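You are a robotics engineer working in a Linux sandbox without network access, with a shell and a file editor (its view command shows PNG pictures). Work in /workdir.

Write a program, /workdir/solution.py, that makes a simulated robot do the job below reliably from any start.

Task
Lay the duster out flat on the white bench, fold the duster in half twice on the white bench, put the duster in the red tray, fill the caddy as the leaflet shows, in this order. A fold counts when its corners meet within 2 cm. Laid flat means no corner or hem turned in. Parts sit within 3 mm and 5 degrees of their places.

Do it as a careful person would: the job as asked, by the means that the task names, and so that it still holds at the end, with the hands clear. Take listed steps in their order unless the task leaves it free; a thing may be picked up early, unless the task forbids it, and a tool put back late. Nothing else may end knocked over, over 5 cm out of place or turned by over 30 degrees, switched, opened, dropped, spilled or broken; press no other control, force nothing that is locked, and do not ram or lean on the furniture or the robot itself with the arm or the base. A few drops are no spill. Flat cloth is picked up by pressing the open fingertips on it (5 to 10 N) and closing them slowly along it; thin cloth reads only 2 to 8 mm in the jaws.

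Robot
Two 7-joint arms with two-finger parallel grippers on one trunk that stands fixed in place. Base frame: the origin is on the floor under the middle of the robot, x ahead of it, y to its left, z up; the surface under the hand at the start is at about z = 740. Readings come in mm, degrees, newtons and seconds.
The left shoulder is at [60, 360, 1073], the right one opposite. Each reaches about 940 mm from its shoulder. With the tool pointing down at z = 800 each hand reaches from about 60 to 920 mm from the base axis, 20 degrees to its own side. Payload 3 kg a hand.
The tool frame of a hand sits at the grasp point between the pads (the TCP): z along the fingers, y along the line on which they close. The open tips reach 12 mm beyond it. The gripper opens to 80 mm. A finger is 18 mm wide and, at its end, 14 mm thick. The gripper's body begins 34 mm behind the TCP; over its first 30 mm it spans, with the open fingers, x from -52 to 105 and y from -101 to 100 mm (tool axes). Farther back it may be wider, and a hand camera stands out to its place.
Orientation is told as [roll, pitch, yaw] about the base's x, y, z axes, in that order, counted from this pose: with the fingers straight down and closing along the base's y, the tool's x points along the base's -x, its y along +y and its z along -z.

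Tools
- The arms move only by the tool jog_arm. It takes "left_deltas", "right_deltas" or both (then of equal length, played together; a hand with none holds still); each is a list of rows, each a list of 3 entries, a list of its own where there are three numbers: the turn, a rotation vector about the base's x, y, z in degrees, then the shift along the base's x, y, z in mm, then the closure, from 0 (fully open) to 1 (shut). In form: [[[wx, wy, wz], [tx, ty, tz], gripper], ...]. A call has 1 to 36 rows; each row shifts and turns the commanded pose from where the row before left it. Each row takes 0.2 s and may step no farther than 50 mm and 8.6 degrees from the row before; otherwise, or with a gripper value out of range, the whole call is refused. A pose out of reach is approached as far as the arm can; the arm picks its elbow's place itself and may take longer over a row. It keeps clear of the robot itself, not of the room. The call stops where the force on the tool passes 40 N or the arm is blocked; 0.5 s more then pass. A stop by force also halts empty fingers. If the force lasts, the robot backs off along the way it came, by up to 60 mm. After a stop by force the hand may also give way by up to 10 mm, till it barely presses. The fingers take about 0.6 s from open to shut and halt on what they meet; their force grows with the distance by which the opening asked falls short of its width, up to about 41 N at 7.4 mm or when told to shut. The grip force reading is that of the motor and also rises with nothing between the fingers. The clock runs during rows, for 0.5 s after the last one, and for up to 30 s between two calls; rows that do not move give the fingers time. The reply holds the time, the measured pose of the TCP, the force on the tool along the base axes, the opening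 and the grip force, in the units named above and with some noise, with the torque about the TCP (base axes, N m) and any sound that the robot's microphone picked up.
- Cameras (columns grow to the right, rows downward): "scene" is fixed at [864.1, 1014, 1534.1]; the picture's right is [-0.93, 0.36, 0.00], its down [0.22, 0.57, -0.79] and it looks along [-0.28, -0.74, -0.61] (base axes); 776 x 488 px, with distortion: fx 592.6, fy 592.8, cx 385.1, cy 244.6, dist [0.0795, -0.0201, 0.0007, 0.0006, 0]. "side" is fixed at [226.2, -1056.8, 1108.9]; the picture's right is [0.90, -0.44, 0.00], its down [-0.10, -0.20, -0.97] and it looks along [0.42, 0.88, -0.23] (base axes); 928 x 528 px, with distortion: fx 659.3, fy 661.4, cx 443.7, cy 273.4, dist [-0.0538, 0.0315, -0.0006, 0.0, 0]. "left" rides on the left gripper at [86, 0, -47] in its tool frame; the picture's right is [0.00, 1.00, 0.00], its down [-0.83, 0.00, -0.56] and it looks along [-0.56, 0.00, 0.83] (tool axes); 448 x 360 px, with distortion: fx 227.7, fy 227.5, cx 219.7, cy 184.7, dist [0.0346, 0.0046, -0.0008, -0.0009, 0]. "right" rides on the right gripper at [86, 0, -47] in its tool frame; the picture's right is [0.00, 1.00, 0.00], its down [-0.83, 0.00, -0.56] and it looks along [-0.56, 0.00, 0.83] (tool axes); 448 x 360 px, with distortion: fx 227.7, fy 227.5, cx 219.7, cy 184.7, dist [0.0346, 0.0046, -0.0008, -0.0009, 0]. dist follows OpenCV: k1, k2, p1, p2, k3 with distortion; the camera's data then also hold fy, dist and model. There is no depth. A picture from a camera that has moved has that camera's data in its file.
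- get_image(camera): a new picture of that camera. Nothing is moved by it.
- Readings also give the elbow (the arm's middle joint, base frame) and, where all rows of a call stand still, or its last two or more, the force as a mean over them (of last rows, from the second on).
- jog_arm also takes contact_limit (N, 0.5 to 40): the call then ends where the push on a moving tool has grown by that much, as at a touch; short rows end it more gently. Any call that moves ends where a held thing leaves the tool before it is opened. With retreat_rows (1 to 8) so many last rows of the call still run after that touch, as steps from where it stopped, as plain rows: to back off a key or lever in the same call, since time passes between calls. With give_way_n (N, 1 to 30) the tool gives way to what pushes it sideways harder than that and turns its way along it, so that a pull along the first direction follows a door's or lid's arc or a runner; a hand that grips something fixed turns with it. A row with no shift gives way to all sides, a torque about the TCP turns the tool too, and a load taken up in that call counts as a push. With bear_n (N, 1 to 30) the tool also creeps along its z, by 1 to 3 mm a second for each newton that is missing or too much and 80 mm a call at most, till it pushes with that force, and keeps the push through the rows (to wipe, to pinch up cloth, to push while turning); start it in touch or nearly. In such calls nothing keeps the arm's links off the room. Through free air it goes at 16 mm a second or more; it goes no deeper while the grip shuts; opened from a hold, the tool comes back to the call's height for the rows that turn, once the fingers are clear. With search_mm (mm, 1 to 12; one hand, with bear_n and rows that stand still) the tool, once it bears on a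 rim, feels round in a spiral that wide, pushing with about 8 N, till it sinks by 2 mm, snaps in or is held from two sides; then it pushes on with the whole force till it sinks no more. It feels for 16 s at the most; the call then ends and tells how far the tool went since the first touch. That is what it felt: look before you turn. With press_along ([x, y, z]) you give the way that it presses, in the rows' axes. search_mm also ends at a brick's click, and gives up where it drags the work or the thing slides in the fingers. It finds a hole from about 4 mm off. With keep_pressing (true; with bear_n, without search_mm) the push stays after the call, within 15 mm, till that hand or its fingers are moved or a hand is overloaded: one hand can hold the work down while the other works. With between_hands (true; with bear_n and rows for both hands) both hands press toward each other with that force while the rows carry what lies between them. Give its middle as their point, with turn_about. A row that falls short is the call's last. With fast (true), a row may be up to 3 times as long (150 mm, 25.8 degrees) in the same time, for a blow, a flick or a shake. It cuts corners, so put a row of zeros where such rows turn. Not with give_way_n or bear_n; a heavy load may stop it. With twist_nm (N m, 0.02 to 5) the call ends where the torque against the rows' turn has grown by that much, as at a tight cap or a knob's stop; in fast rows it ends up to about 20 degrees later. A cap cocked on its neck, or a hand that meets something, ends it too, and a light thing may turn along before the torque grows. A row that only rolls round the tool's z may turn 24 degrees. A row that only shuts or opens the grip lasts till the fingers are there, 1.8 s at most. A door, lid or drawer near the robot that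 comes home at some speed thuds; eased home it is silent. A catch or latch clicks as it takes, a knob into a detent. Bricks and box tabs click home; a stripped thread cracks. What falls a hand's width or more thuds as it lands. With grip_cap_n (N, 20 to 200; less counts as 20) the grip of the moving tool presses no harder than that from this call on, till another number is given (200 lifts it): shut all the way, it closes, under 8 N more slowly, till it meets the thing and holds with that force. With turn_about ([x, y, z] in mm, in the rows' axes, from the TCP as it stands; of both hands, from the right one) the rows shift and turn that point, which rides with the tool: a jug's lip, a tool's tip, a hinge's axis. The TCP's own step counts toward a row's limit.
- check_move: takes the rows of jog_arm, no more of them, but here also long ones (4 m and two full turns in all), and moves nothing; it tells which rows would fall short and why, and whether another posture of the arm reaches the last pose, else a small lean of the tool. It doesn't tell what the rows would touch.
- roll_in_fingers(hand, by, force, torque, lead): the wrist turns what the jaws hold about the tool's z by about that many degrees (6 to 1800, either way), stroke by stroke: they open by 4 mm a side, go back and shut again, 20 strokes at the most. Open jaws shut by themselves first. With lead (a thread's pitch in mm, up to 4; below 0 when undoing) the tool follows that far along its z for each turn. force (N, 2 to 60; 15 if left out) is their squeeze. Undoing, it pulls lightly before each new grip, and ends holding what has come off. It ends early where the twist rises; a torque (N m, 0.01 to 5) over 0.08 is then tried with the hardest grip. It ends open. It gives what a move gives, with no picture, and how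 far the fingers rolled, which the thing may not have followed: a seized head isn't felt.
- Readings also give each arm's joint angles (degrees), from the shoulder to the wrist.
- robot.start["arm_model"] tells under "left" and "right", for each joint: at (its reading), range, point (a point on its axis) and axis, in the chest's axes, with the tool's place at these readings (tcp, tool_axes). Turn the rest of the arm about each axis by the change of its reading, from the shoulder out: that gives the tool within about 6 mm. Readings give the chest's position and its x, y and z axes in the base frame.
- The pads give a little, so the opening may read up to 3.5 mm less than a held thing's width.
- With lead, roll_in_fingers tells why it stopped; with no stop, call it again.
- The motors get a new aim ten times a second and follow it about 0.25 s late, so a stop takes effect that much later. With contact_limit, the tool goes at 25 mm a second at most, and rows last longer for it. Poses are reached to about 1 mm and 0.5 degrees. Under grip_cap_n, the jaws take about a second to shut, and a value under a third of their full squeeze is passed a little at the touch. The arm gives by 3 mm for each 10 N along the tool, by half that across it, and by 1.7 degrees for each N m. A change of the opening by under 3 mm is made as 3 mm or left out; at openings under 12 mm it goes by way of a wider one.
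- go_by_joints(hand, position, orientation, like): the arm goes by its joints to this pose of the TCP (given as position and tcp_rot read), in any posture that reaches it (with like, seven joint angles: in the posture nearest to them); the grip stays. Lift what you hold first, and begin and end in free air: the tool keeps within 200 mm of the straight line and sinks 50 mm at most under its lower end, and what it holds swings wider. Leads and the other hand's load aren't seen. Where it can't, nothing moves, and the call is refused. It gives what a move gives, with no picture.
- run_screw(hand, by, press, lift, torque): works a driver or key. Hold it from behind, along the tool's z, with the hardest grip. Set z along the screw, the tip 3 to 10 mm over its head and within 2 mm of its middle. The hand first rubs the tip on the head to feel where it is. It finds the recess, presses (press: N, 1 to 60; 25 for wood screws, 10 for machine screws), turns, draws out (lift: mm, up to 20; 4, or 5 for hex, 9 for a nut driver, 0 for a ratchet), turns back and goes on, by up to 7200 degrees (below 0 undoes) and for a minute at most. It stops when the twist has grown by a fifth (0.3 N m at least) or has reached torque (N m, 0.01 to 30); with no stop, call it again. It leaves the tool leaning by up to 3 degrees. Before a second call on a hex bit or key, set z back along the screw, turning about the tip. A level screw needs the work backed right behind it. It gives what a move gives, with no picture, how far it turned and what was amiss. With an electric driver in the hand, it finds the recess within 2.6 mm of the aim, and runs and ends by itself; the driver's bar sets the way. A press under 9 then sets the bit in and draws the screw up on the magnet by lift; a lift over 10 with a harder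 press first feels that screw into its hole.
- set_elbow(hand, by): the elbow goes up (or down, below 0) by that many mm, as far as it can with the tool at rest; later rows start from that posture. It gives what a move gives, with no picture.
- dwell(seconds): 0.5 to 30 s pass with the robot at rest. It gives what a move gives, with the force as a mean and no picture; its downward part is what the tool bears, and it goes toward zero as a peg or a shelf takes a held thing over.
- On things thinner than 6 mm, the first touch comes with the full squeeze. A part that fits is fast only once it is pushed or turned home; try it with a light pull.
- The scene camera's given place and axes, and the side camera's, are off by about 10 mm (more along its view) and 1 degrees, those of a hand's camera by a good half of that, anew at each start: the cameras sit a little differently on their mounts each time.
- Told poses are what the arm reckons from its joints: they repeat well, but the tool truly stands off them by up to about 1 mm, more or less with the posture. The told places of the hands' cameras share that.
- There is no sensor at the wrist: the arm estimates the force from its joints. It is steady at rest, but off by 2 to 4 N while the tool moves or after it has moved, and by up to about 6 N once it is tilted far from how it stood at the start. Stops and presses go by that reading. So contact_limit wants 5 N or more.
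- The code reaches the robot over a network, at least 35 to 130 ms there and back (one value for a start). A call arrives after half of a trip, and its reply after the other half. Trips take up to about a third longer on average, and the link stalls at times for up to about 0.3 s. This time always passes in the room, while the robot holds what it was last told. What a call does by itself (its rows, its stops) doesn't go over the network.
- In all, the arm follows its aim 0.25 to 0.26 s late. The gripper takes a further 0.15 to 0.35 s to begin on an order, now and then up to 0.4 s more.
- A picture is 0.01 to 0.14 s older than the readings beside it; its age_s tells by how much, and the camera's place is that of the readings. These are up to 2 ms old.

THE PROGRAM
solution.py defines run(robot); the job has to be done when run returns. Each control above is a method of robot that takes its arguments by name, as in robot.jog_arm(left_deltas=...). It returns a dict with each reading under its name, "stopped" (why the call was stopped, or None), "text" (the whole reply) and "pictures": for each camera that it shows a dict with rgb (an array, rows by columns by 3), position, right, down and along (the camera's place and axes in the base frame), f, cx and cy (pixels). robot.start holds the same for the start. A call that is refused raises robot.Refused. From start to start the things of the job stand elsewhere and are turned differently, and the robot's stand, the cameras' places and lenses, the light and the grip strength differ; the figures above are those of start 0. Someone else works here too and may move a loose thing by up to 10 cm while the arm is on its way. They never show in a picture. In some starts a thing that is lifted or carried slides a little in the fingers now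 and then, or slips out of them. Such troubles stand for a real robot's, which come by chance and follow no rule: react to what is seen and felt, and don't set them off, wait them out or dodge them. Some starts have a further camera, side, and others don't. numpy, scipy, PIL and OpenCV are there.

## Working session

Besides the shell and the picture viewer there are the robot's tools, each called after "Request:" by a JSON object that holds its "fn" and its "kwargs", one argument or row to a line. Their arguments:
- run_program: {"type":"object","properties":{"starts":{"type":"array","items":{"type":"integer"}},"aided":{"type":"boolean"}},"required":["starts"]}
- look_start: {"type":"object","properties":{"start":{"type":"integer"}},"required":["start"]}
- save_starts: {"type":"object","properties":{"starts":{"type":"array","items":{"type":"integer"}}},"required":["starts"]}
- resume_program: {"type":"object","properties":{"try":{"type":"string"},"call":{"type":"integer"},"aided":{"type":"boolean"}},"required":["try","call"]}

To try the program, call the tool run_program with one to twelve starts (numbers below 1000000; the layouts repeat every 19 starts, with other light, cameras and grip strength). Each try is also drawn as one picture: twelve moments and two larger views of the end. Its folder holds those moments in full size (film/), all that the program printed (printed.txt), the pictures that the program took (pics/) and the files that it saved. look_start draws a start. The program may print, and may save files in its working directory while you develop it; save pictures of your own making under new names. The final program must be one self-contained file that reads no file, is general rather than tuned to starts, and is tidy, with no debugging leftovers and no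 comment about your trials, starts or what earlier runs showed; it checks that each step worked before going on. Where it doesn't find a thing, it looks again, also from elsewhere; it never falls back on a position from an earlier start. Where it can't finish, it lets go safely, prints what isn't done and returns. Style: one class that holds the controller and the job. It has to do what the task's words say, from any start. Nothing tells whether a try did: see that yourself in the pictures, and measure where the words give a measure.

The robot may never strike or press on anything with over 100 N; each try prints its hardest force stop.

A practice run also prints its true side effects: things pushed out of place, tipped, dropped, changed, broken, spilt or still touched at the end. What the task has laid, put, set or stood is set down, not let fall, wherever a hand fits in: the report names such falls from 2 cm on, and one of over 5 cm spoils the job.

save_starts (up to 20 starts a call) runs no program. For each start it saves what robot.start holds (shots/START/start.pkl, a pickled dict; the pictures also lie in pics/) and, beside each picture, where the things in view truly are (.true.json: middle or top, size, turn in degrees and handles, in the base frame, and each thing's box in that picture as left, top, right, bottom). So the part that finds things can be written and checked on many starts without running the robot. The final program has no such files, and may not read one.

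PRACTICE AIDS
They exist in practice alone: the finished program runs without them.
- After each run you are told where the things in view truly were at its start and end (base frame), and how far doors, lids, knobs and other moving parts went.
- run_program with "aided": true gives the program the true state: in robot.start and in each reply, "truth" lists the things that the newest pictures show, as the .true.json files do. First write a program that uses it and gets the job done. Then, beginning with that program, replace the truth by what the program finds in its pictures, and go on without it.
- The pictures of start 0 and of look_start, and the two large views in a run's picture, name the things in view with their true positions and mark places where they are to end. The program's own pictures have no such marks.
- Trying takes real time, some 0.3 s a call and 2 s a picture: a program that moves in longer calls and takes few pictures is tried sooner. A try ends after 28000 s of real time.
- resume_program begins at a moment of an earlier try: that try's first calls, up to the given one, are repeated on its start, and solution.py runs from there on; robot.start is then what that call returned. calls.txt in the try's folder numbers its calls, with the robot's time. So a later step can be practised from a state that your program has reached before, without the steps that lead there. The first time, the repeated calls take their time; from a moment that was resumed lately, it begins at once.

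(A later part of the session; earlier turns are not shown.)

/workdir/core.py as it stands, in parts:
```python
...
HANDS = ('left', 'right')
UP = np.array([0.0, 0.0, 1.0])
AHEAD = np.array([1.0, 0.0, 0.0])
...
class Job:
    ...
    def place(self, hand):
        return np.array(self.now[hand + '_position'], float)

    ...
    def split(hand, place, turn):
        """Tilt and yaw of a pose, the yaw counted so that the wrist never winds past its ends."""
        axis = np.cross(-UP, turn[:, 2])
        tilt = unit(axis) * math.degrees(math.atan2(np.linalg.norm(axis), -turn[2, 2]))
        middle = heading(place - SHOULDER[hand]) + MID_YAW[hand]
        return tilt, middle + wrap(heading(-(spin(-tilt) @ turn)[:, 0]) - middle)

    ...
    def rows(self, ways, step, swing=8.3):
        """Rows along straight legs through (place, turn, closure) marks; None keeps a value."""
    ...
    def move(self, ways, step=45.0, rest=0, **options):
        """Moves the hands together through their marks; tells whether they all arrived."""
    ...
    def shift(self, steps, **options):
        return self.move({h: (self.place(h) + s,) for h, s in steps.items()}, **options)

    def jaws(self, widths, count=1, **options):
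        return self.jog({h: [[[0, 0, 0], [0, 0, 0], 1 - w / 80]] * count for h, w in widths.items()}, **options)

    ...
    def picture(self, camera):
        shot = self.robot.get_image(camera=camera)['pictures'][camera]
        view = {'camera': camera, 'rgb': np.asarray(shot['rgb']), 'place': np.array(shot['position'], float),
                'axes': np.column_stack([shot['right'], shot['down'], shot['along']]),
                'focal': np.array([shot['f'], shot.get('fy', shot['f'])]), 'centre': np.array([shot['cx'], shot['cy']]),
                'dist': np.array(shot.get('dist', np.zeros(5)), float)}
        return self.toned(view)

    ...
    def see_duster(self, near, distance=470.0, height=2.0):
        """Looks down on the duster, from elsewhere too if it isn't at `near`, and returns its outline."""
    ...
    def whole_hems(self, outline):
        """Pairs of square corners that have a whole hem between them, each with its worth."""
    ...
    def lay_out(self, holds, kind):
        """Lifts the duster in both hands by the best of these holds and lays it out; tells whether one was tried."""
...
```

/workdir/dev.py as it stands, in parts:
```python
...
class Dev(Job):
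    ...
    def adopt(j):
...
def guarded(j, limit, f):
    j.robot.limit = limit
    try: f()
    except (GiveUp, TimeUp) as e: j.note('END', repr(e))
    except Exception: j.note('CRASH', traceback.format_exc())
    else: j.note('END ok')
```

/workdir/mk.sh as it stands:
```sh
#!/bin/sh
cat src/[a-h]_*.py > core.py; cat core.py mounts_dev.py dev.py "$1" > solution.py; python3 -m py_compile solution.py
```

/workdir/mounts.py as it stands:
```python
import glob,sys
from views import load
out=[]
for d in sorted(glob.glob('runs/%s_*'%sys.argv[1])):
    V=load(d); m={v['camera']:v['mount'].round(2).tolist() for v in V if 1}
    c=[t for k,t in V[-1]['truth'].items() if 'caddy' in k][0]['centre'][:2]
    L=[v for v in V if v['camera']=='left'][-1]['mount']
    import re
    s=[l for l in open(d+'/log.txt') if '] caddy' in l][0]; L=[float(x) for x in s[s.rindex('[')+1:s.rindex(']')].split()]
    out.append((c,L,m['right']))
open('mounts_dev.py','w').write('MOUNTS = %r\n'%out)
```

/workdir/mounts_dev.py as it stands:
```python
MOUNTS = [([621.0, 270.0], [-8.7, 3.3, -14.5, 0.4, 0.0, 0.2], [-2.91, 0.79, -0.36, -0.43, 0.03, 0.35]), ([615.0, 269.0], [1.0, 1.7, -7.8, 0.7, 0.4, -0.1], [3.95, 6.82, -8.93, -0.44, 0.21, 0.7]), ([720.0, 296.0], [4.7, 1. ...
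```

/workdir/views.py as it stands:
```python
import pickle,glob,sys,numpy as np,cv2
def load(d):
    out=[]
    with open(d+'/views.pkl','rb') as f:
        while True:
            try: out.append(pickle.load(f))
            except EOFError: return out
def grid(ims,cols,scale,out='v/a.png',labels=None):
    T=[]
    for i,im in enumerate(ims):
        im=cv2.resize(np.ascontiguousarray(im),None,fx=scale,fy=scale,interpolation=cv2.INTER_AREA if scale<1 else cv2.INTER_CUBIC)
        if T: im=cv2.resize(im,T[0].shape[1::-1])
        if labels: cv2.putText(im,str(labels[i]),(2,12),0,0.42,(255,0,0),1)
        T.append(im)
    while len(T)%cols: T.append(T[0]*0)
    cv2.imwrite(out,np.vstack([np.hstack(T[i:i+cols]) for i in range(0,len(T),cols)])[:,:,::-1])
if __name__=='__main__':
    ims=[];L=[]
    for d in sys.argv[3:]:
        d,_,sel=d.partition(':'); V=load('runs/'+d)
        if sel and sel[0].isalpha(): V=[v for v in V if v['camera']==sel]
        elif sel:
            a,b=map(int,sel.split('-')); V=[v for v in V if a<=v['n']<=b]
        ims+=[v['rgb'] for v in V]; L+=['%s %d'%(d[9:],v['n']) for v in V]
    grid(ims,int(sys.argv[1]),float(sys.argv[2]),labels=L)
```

View /workdir/v/a.png

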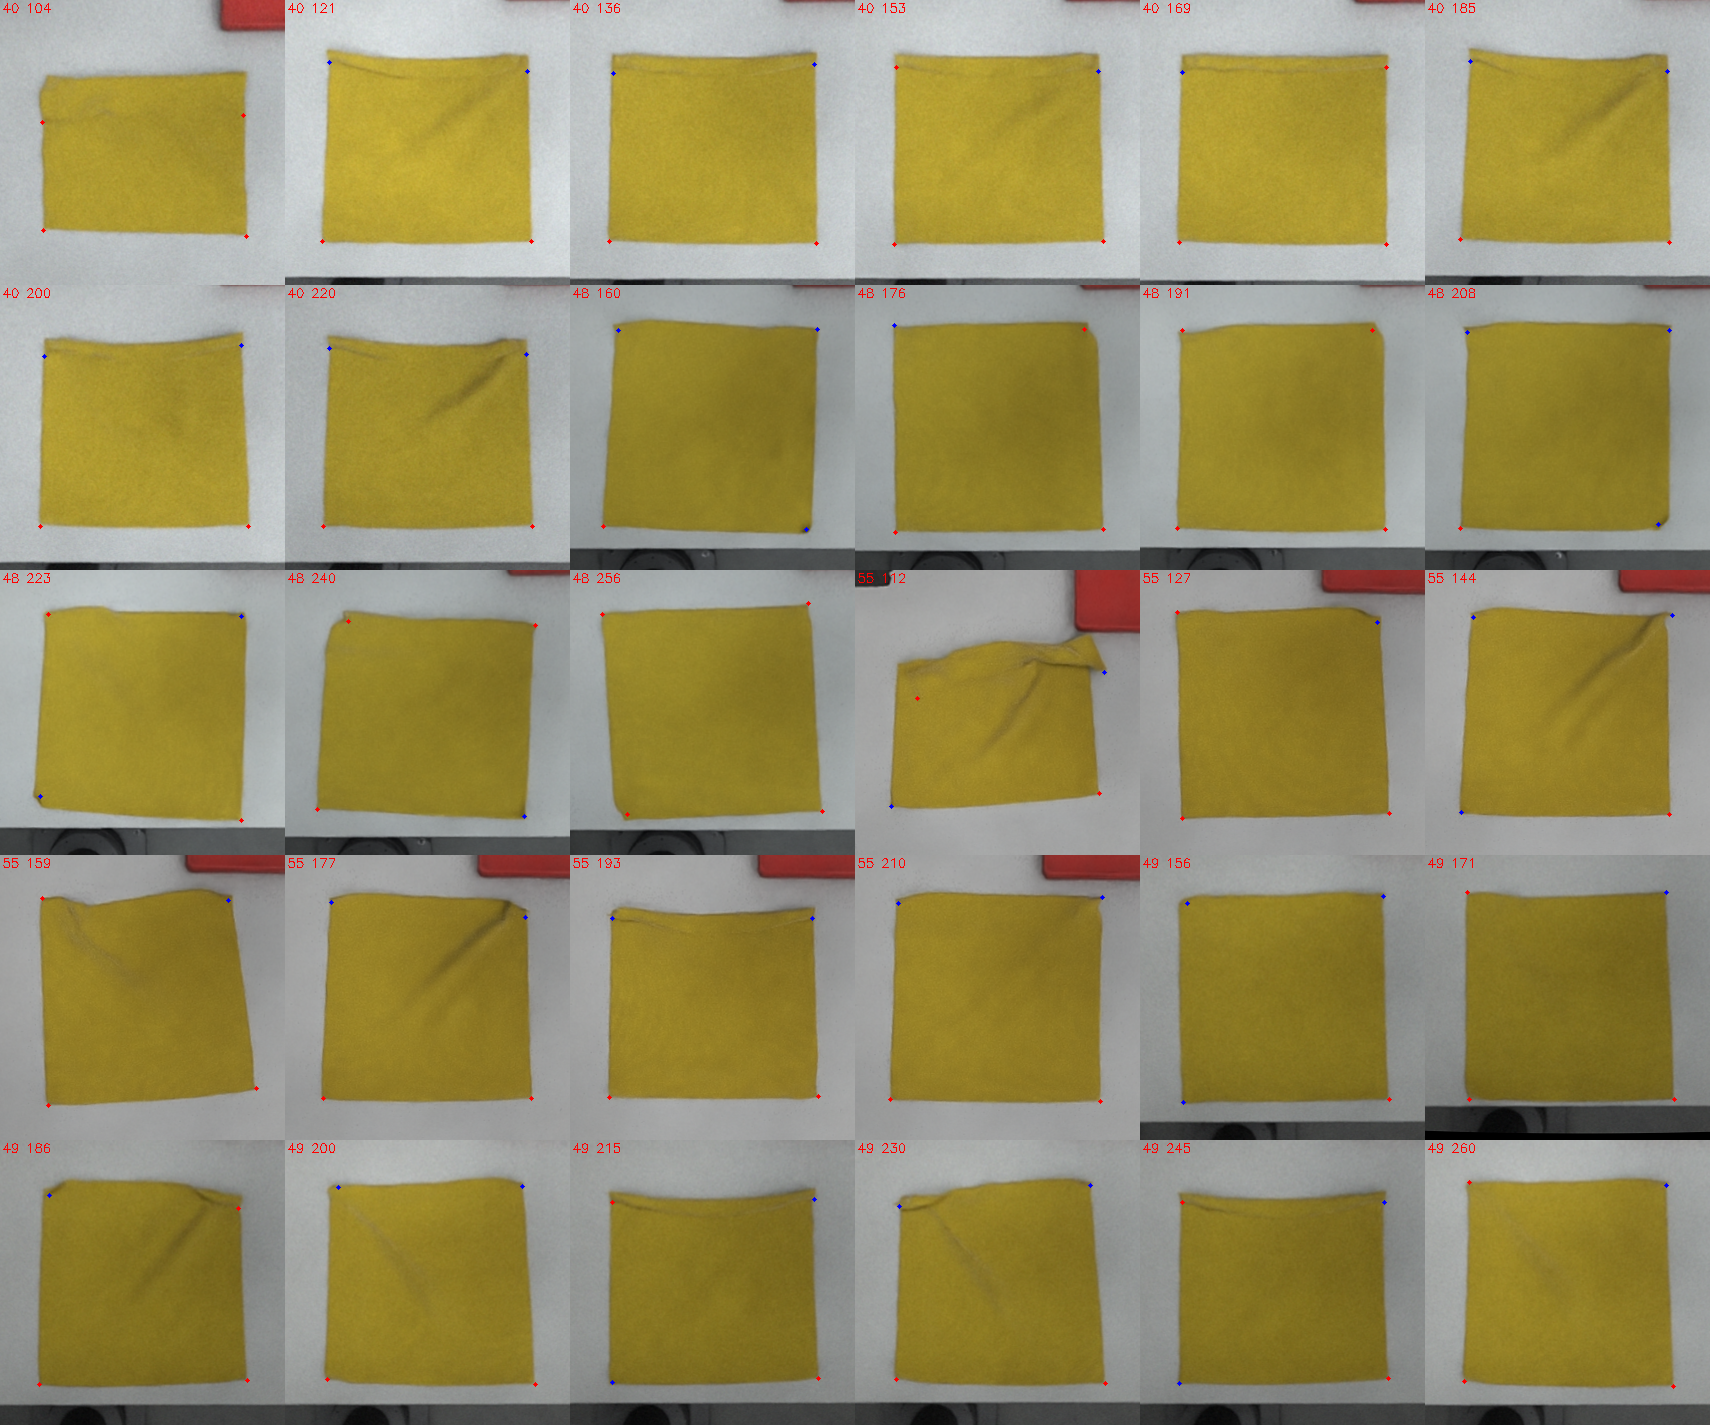

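```bash
cd /workdir
python3 - <<'E'
import glob,re
for p in sorted(glob.glob('/workdir/runs/020_*')):
    out=[];w=None;k=None
    for l in open(p+'/log.txt'):
        m=l[l.find('] ')+2:]
        if m.startswith('DO'): k=m.split()[1] if ('16, 8' in m or 'hem' in m) else None
        elif m.startswith('pinched'): w=re.findall(r': ([\d.]+)',m)
        elif m.startswith('TRUE') and k: out.append('%s%s/%s>%s'%(k[0],w[0],w[-1],m.split()[-1])); k=None
    print(p[-7:],' '.join(out))
E
grep -n -E "TRUE|DO " runs/020_start40/log.txt | sed -n '6,14p' | cut -c1-170; grep -E "caddy \[|\] tray" runs/020_start40/log.txt | head -3; python3 mounts.py 020
cat > e16.py <<'E'

class Exp(Dev):
    def snap(j, tag):
        j.last = tag
        for h in HANDS: j.picture(h)
        j.last = None
    def jog(j, rows, **o):
        r = next(iter(rows.values()))
        if j.film and len(r) == 9 and r[-1][2] == 1.0 and r[0][2] < 0.6:
            for a, b in ((0, 3), (3, 9)):
                super().jog({h: x[a:b] for h, x in rows.items()}); j.snap('close%d' % b)
            return True
        return super().jog(rows, **o)
    def take_up_slack(j, *a):
        j.snap('hang'); return super().take_up_slack(*a)
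    def let_go(j, drifts, opening=44.0):
        j.snap('down')
        j.jaws({h: 16 for h in HANDS}, 2); j.snap('open16')
        j.move({h: (j.place(h) + 10 * AHEAD, None, 1 - opening / 80) for h in HANDS}, 3); j.snap('open44')
        j.shift({h: 70 * UP for h in HANDS})
def go(j):
    j.adopt(); j.film = True; j.slack = 6
    for hold in ((13, 10), (13, 0)):
        j.hem_holds = (hold, hold)
        j.lay_out(j.whole_hems(j.see_duster(j.zone)), 'hem')
    j.see_duster(j.zone)
def run(robot):
    j = Exp(robot); j.film = False
    guarded(j, 900, lambda: go(j))
E
./mk.sh e16.py
```

```text
start40 h2.6/2.6>0.89 h3.1/2.6>0.9 h3.1/2.6>0.9 h2.6/2.6>0.9 h2.4/2.6>0.89 h2.6/2.6>0.89 h2.4/2.9>0.89 h2.6/2.9>0.9 h2.6/2.6>0.89 h2.6/2.6>0.89 h2.6/2.6>0.88 h2.6/2.6>0.9 h2.6/2.6>0.91 h2.9/2.6>0.9 h2.4/2.6>0.89 h2.6/2.6>0.89 h2.6/2.6>0.89 h2.6/2.6>0.9 h2.6/2.6>0.9 h2.6/2.6>0.9 h2.6/2.6>0.88 h2.6/2.6>0.89 h2.4/2.6>0.91 h2.6/2.6>0.98
start41 e2.5/2.0>0.99 h2.0/2.5>0.85 h2.5/2.0>0.96 h2.5/2.5>0.95 h2.5/2.5>0.9 h2.5/2.0>0.99 h2.5/2.5>0.97 h2.5/2.5>0.97 h2.5/2.2>0.97 e2.5/2.5>0.98 h2.5/2.5>0.97
start42 h3.0/2.5>0.88 h0.0/2.5>0.86 h2.2/2.5>0.9 h2.5/2.5>0.88 h9.2/3.2>0.89 h11.5/4.0>0.89 h11.5/3.0>0.85 h2.5/2.5>0.91 h2.5/2.5>0.88 h2.5/2.5>0.88 h2.5/2.5>0.89 h2.5/2.5>0.88 h2.5/2.5>0.9 h2.5/3.0>0.88 h2.5/2.5>0.87
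start43 e2.0/2.8>0.94 h2.0/2.0>0.89 h1.8/2.2>0.94 h2.1/1.8>0.98
start44 
start45 e0.0/2.5>0.68 h2.5/2.9>0.71
start46 h0.0/1.4>0.59 h2.4/1.6>0.89 h2.4/2.4>0.87 h2.4/1.9>0.97 h2.4/2.7>0.88 h2.4/0.0>0.86 h2.7/2.4>0.99
start47 e2.9/1.9>0.82 h2.6/2.2>0.82 e2.6/2.6>0.98 h2.9/1.3>0.98 e2.2/0.0>0.98 h3.2/2.6>0.94 e2.9/2.2>0.75 e2.2/2.6>0.99
start48 h2.6/1.9>0.85 h2.6/10.0>0.95 e3.3/1.9>0.99 e2.6/3.0>0.98 h2.6/2.6>0.99 h3.0/2.6>0.98 h2.6/1.9>0.97 h2.6/2.6>0.95 e1.9/1.9>1.0 h3.0/2.2>0.99 h2.2/1.9>0.89 h2.6/3.0>0.85 h3.0/12.2>0.9 h2.6/3.3>0.99 h3.0/2.6>0.98 e2.6/3.3>0.89 h2.6/2.6>0.97 e2.6/3.3>0.89 h2.6/3.0>0.98 h2.6/2.6>0.97 h2.6/4.1>0.94 h2.6/3.0>0.94 h1.9/3.3>0.94
start49 h1.9/3.0>0.89 h2.5/0.0>0.87 h2.5/13.2>0.89 h2.7/11.8>0.89 e2.5/2.5>0.98 h1.9/1.5>0.98 h2.5/2.5>0.94 h2.2/2.5>0.95 h2.5/2.5>0.9 h2.4/2.5>0.93 h2.5/2.5>0.89 h2.4/2.5>0.97 h2.5/2.5>0.9 h1.9/2.5>0.92 h2.5/2.5>0.87 h1.9/2.5>0.95 h2.5/2.5>0.9 h2.2/2.5>0.93 h2.5/2.5>0.89 h1.9/2.5>0.96 h2.5/2.5>0.87 h2.2/2.5>0.95 h2.5/2.5>0.87 h1.9/2.5>0.87 h2.5/2.5>0.9 h1.9/2.5>0.89 h2.5/2.5>0.88 h1.9/2.5>0.87
start55 h2.3/2.6>0.99 h2.6/2.5>0.97 h2.2/2.7>0.95 h2.6/2.5>0.96 h2.5/2.9>0.91 h2.6/2.6>0.98 h2.6/2.6>0.94 e2.5/2.1>0.98 h2.5/3.0>0.96 h2.5/2.3>0.9 h2.1/2.2>0.98 e2.5/2.6>0.92 h2.6/6.2>0.87 e2.3/2.0>0.82 h2.3/2.7>0.94 e0.0/2.5>0.96 e2.1/2.6>0.97 h2.9/2.1>0.94 h2.3/2.6>0.95 e2.5/3.0>0.97 h3.1/2.0>0.97 h2.1/2.3>0.96 e2.0/2.7>0.98 h2.6/2.5>0.97
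start56 e2.8/0.0>0.75 e2.4/3.2>0.32
59:[ 84 151.7| 664] DO edge 349 [([557.0, -47.0], 50, 58), ([422.0, -344.0], 50, 58)] lean 20
72:[104 194.8| 822] TRUE [[418, -415, 741], [427, -87, 744], [602, -85, 743], [613, -410, 745]] top 759.0 open 0.75
74:[105 194.8| 823] DO hem 51 [([430.0, -88.0], 13, 10), ([421.0, -416.0], 13, 10)] lean 10
84:[121 226.2| 944] TRUE [[633, -414, 749], [648, -94, 752], [359, -84, 741], [359, -420, 742]] top 758.0 open 0.89
87:[122 226.2| 945] DO hem 68 [([359.0, -83.0], 13, 10), ([360.0, -421.0], 13, 10)] lean 10
97:[136 254.0|1051] TRUE [[359, -429, 741], [362, -94, 741], [634, -101, 750], [648, -426, 746]] top 757.0 open 0.9
100:[137 254.0|1052] DO hem 71 [([365.0, -93.0], 13, 10), ([361.0, -429.0], 13, 10)] lean 10
110:[153 288.4|1160] TRUE [[635, -428, 749], [642, -103, 745], [357, -100, 743], [361, -436, 741]] top 756.0 open 0.9
113:[154 288.4|1161] DO hem 74 [([359.0, -102.0], 13, 10), ([363.0, -437.0], 13, 10)] lean 10
[  6   4.1|  18] tray [ 499.5 -385.5   -0.7] err [  1.5 -10.5  -0.7]
[ 21  22.9|  92] caddy [624.4 149.3   3.1] [0.71 0.8  0.87 0.98 0.73 1.  ] [ 5.1 -4.8 -3.1 -0.5 -0.5  0.3]
[ 21  22.9|  92] tray [ 500.2 -375.    -0. ] [0.86 0.58 0.77 0.93 0.92 0.91] [ 8.2  4.6 12.7  0.9  0.2 -0.7] edges 310 -641
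```

Request:
{"fn": "resume_program", "kwargs": {
  "try": "020_start40",
  "call": 104,
  "aided": true
}}

```text
start 40: the program ran to its end; ended at 273 s after 66 calls; force stops 1, the hardest at 40 N; side effects: kit tray was pushed out of place; picture: runs/021_start40/film.png
truly, at the start (base frame, mm): duster middle [625.0, -122.0, 760.0], its own corners [[535.0, -35.0, 753.0], [558.0, -129.0, 742.0], [564.0, -223.0, 744.0], [697.0, -52.0, 741.0]], 24% lying open; white bench top [648.0, -50.0, 740.0], turned -90.0 degrees; red tray top [498.0, -375.0, 744.0], turned -90.0 degrees; cleaning caddy middle [627.0, 150.0, 757.0], turned -177.0 degrees; alcohol bottle middle [479.0, 39.0, 792.0], turned -163.0 degrees; swab tube middle [410.0, 399.0, 791.0], turned -166.0 degrees; contact cleaner can middle [435.0, 150.0, 794.0], turned -65.0 degrees; inspection loupe middle [435.0, 295.0, 769.0], turned 65.0 degrees; abrasive block middle [541.0, 294.0, 772.0], turned 130.0 degrees; grease pot middle [480.0, 481.0, 770.0], turned 82.0 degrees; terminal brush middle [360.0, 384.0, 781.0], turned 119.0 degrees; red tray middle [498.0, -375.0, 752.0], turned -90.0 degrees
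truly, at the end (base frame, mm): duster middle [513.0, -270.0, 742.0], its own corners [[357.0, -449.0, 741.0], [339.0, -113.0, 741.0], [668.0, -97.0, 751.0], [674.0, -425.0, 761.0]], 99% lying open; white bench top [648.0, -50.0, 740.0], turned -90.0 degrees; red tray top [870.0, -493.0, 744.0], turned -90.0 degrees; cleaning caddy middle [627.0, 150.0, 757.0], turned -177.0 degrees; alcohol bottle middle [479.0, 39.0, 792.0], turned -163.0 degrees; swab tube middle [410.0, 399.0, 791.0], turned -166.0 degrees; contact cleaner can middle [435.0, 150.0, 794.0], turned -65.0 degrees; inspection loupe middle [435.0, 295.0, 769.0], turned 65.0 degrees; abrasive block middle [541.0, 294.0, 772.0], turned 130.0 degrees; grease pot middle [480.0, 481.0, 770.0], turned 82.0 degrees; terminal brush middle [360.0, 384.0, 781.0], turned 119.0 degrees
```

```bash
cd /workdir; d=$(ls -t runs | head -1); echo $d; grep -v -E "\] (press|closed|left joints|right joints)" runs/$d/log.txt | cut -c1-200; cat > grip.py <<'E'
import sys,numpy as np
from views import load,grid
V=[v for v in load('runs/'+sys.argv[1]) if isinstance(v['last'],str) and (len(sys.argv)<5 or v['camera']==sys.argv[4])]
V=sorted(V,key=lambda v:v['camera'])
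grid([v['rgb'][190:350,120:320] for v in V],int(sys.argv[2]),float(sys.argv[3]),labels=['%s %s %.1f'%(v['camera'][0],v['last'],v['width']) for v in V])
E
python3 grip.py $d 6 1.5
```

```text
021_start40
[  4 196.7|  11] TRUE [[418, -415, 741], [427, -87, 744], [602, -85, 743], [613, -410, 745]] top 759.0 open 0.75
[  5 196.7|  12] DO hem 51 [([430.0, -88.0], 13, 10), ([421.0, -416.0], 13, 10)] lean 10
[ 17 211.9|  71] pinched {'left': 2.6, 'right': 2.6}
[ 33 229.2| 156] TRUE [[633, -425, 748], [642, -99, 744], [360, -92, 741], [360, -427, 743]] top 756.0 open 0.89
[ 34 229.2| 157] DO hem 71 [([361.0, -92.0], 13, 0), ([360.0, -427.0], 13, 0)] lean 10
[ 48 246.4| 214] pinched {'left': 1.9, 'right': 2.4}
[ 64 269.8| 295] right unwound [-7.0, -30.0, -6.0, 147.0, -4.0, 63.0, -101.0]
[ 66 273.3| 301] TRUE [[357, -449, 741], [339, -113, 741], [668, -97, 751], [674, -425, 761]] top 761.0 open 0.99
[ 66 273.3| 301] END ok
```

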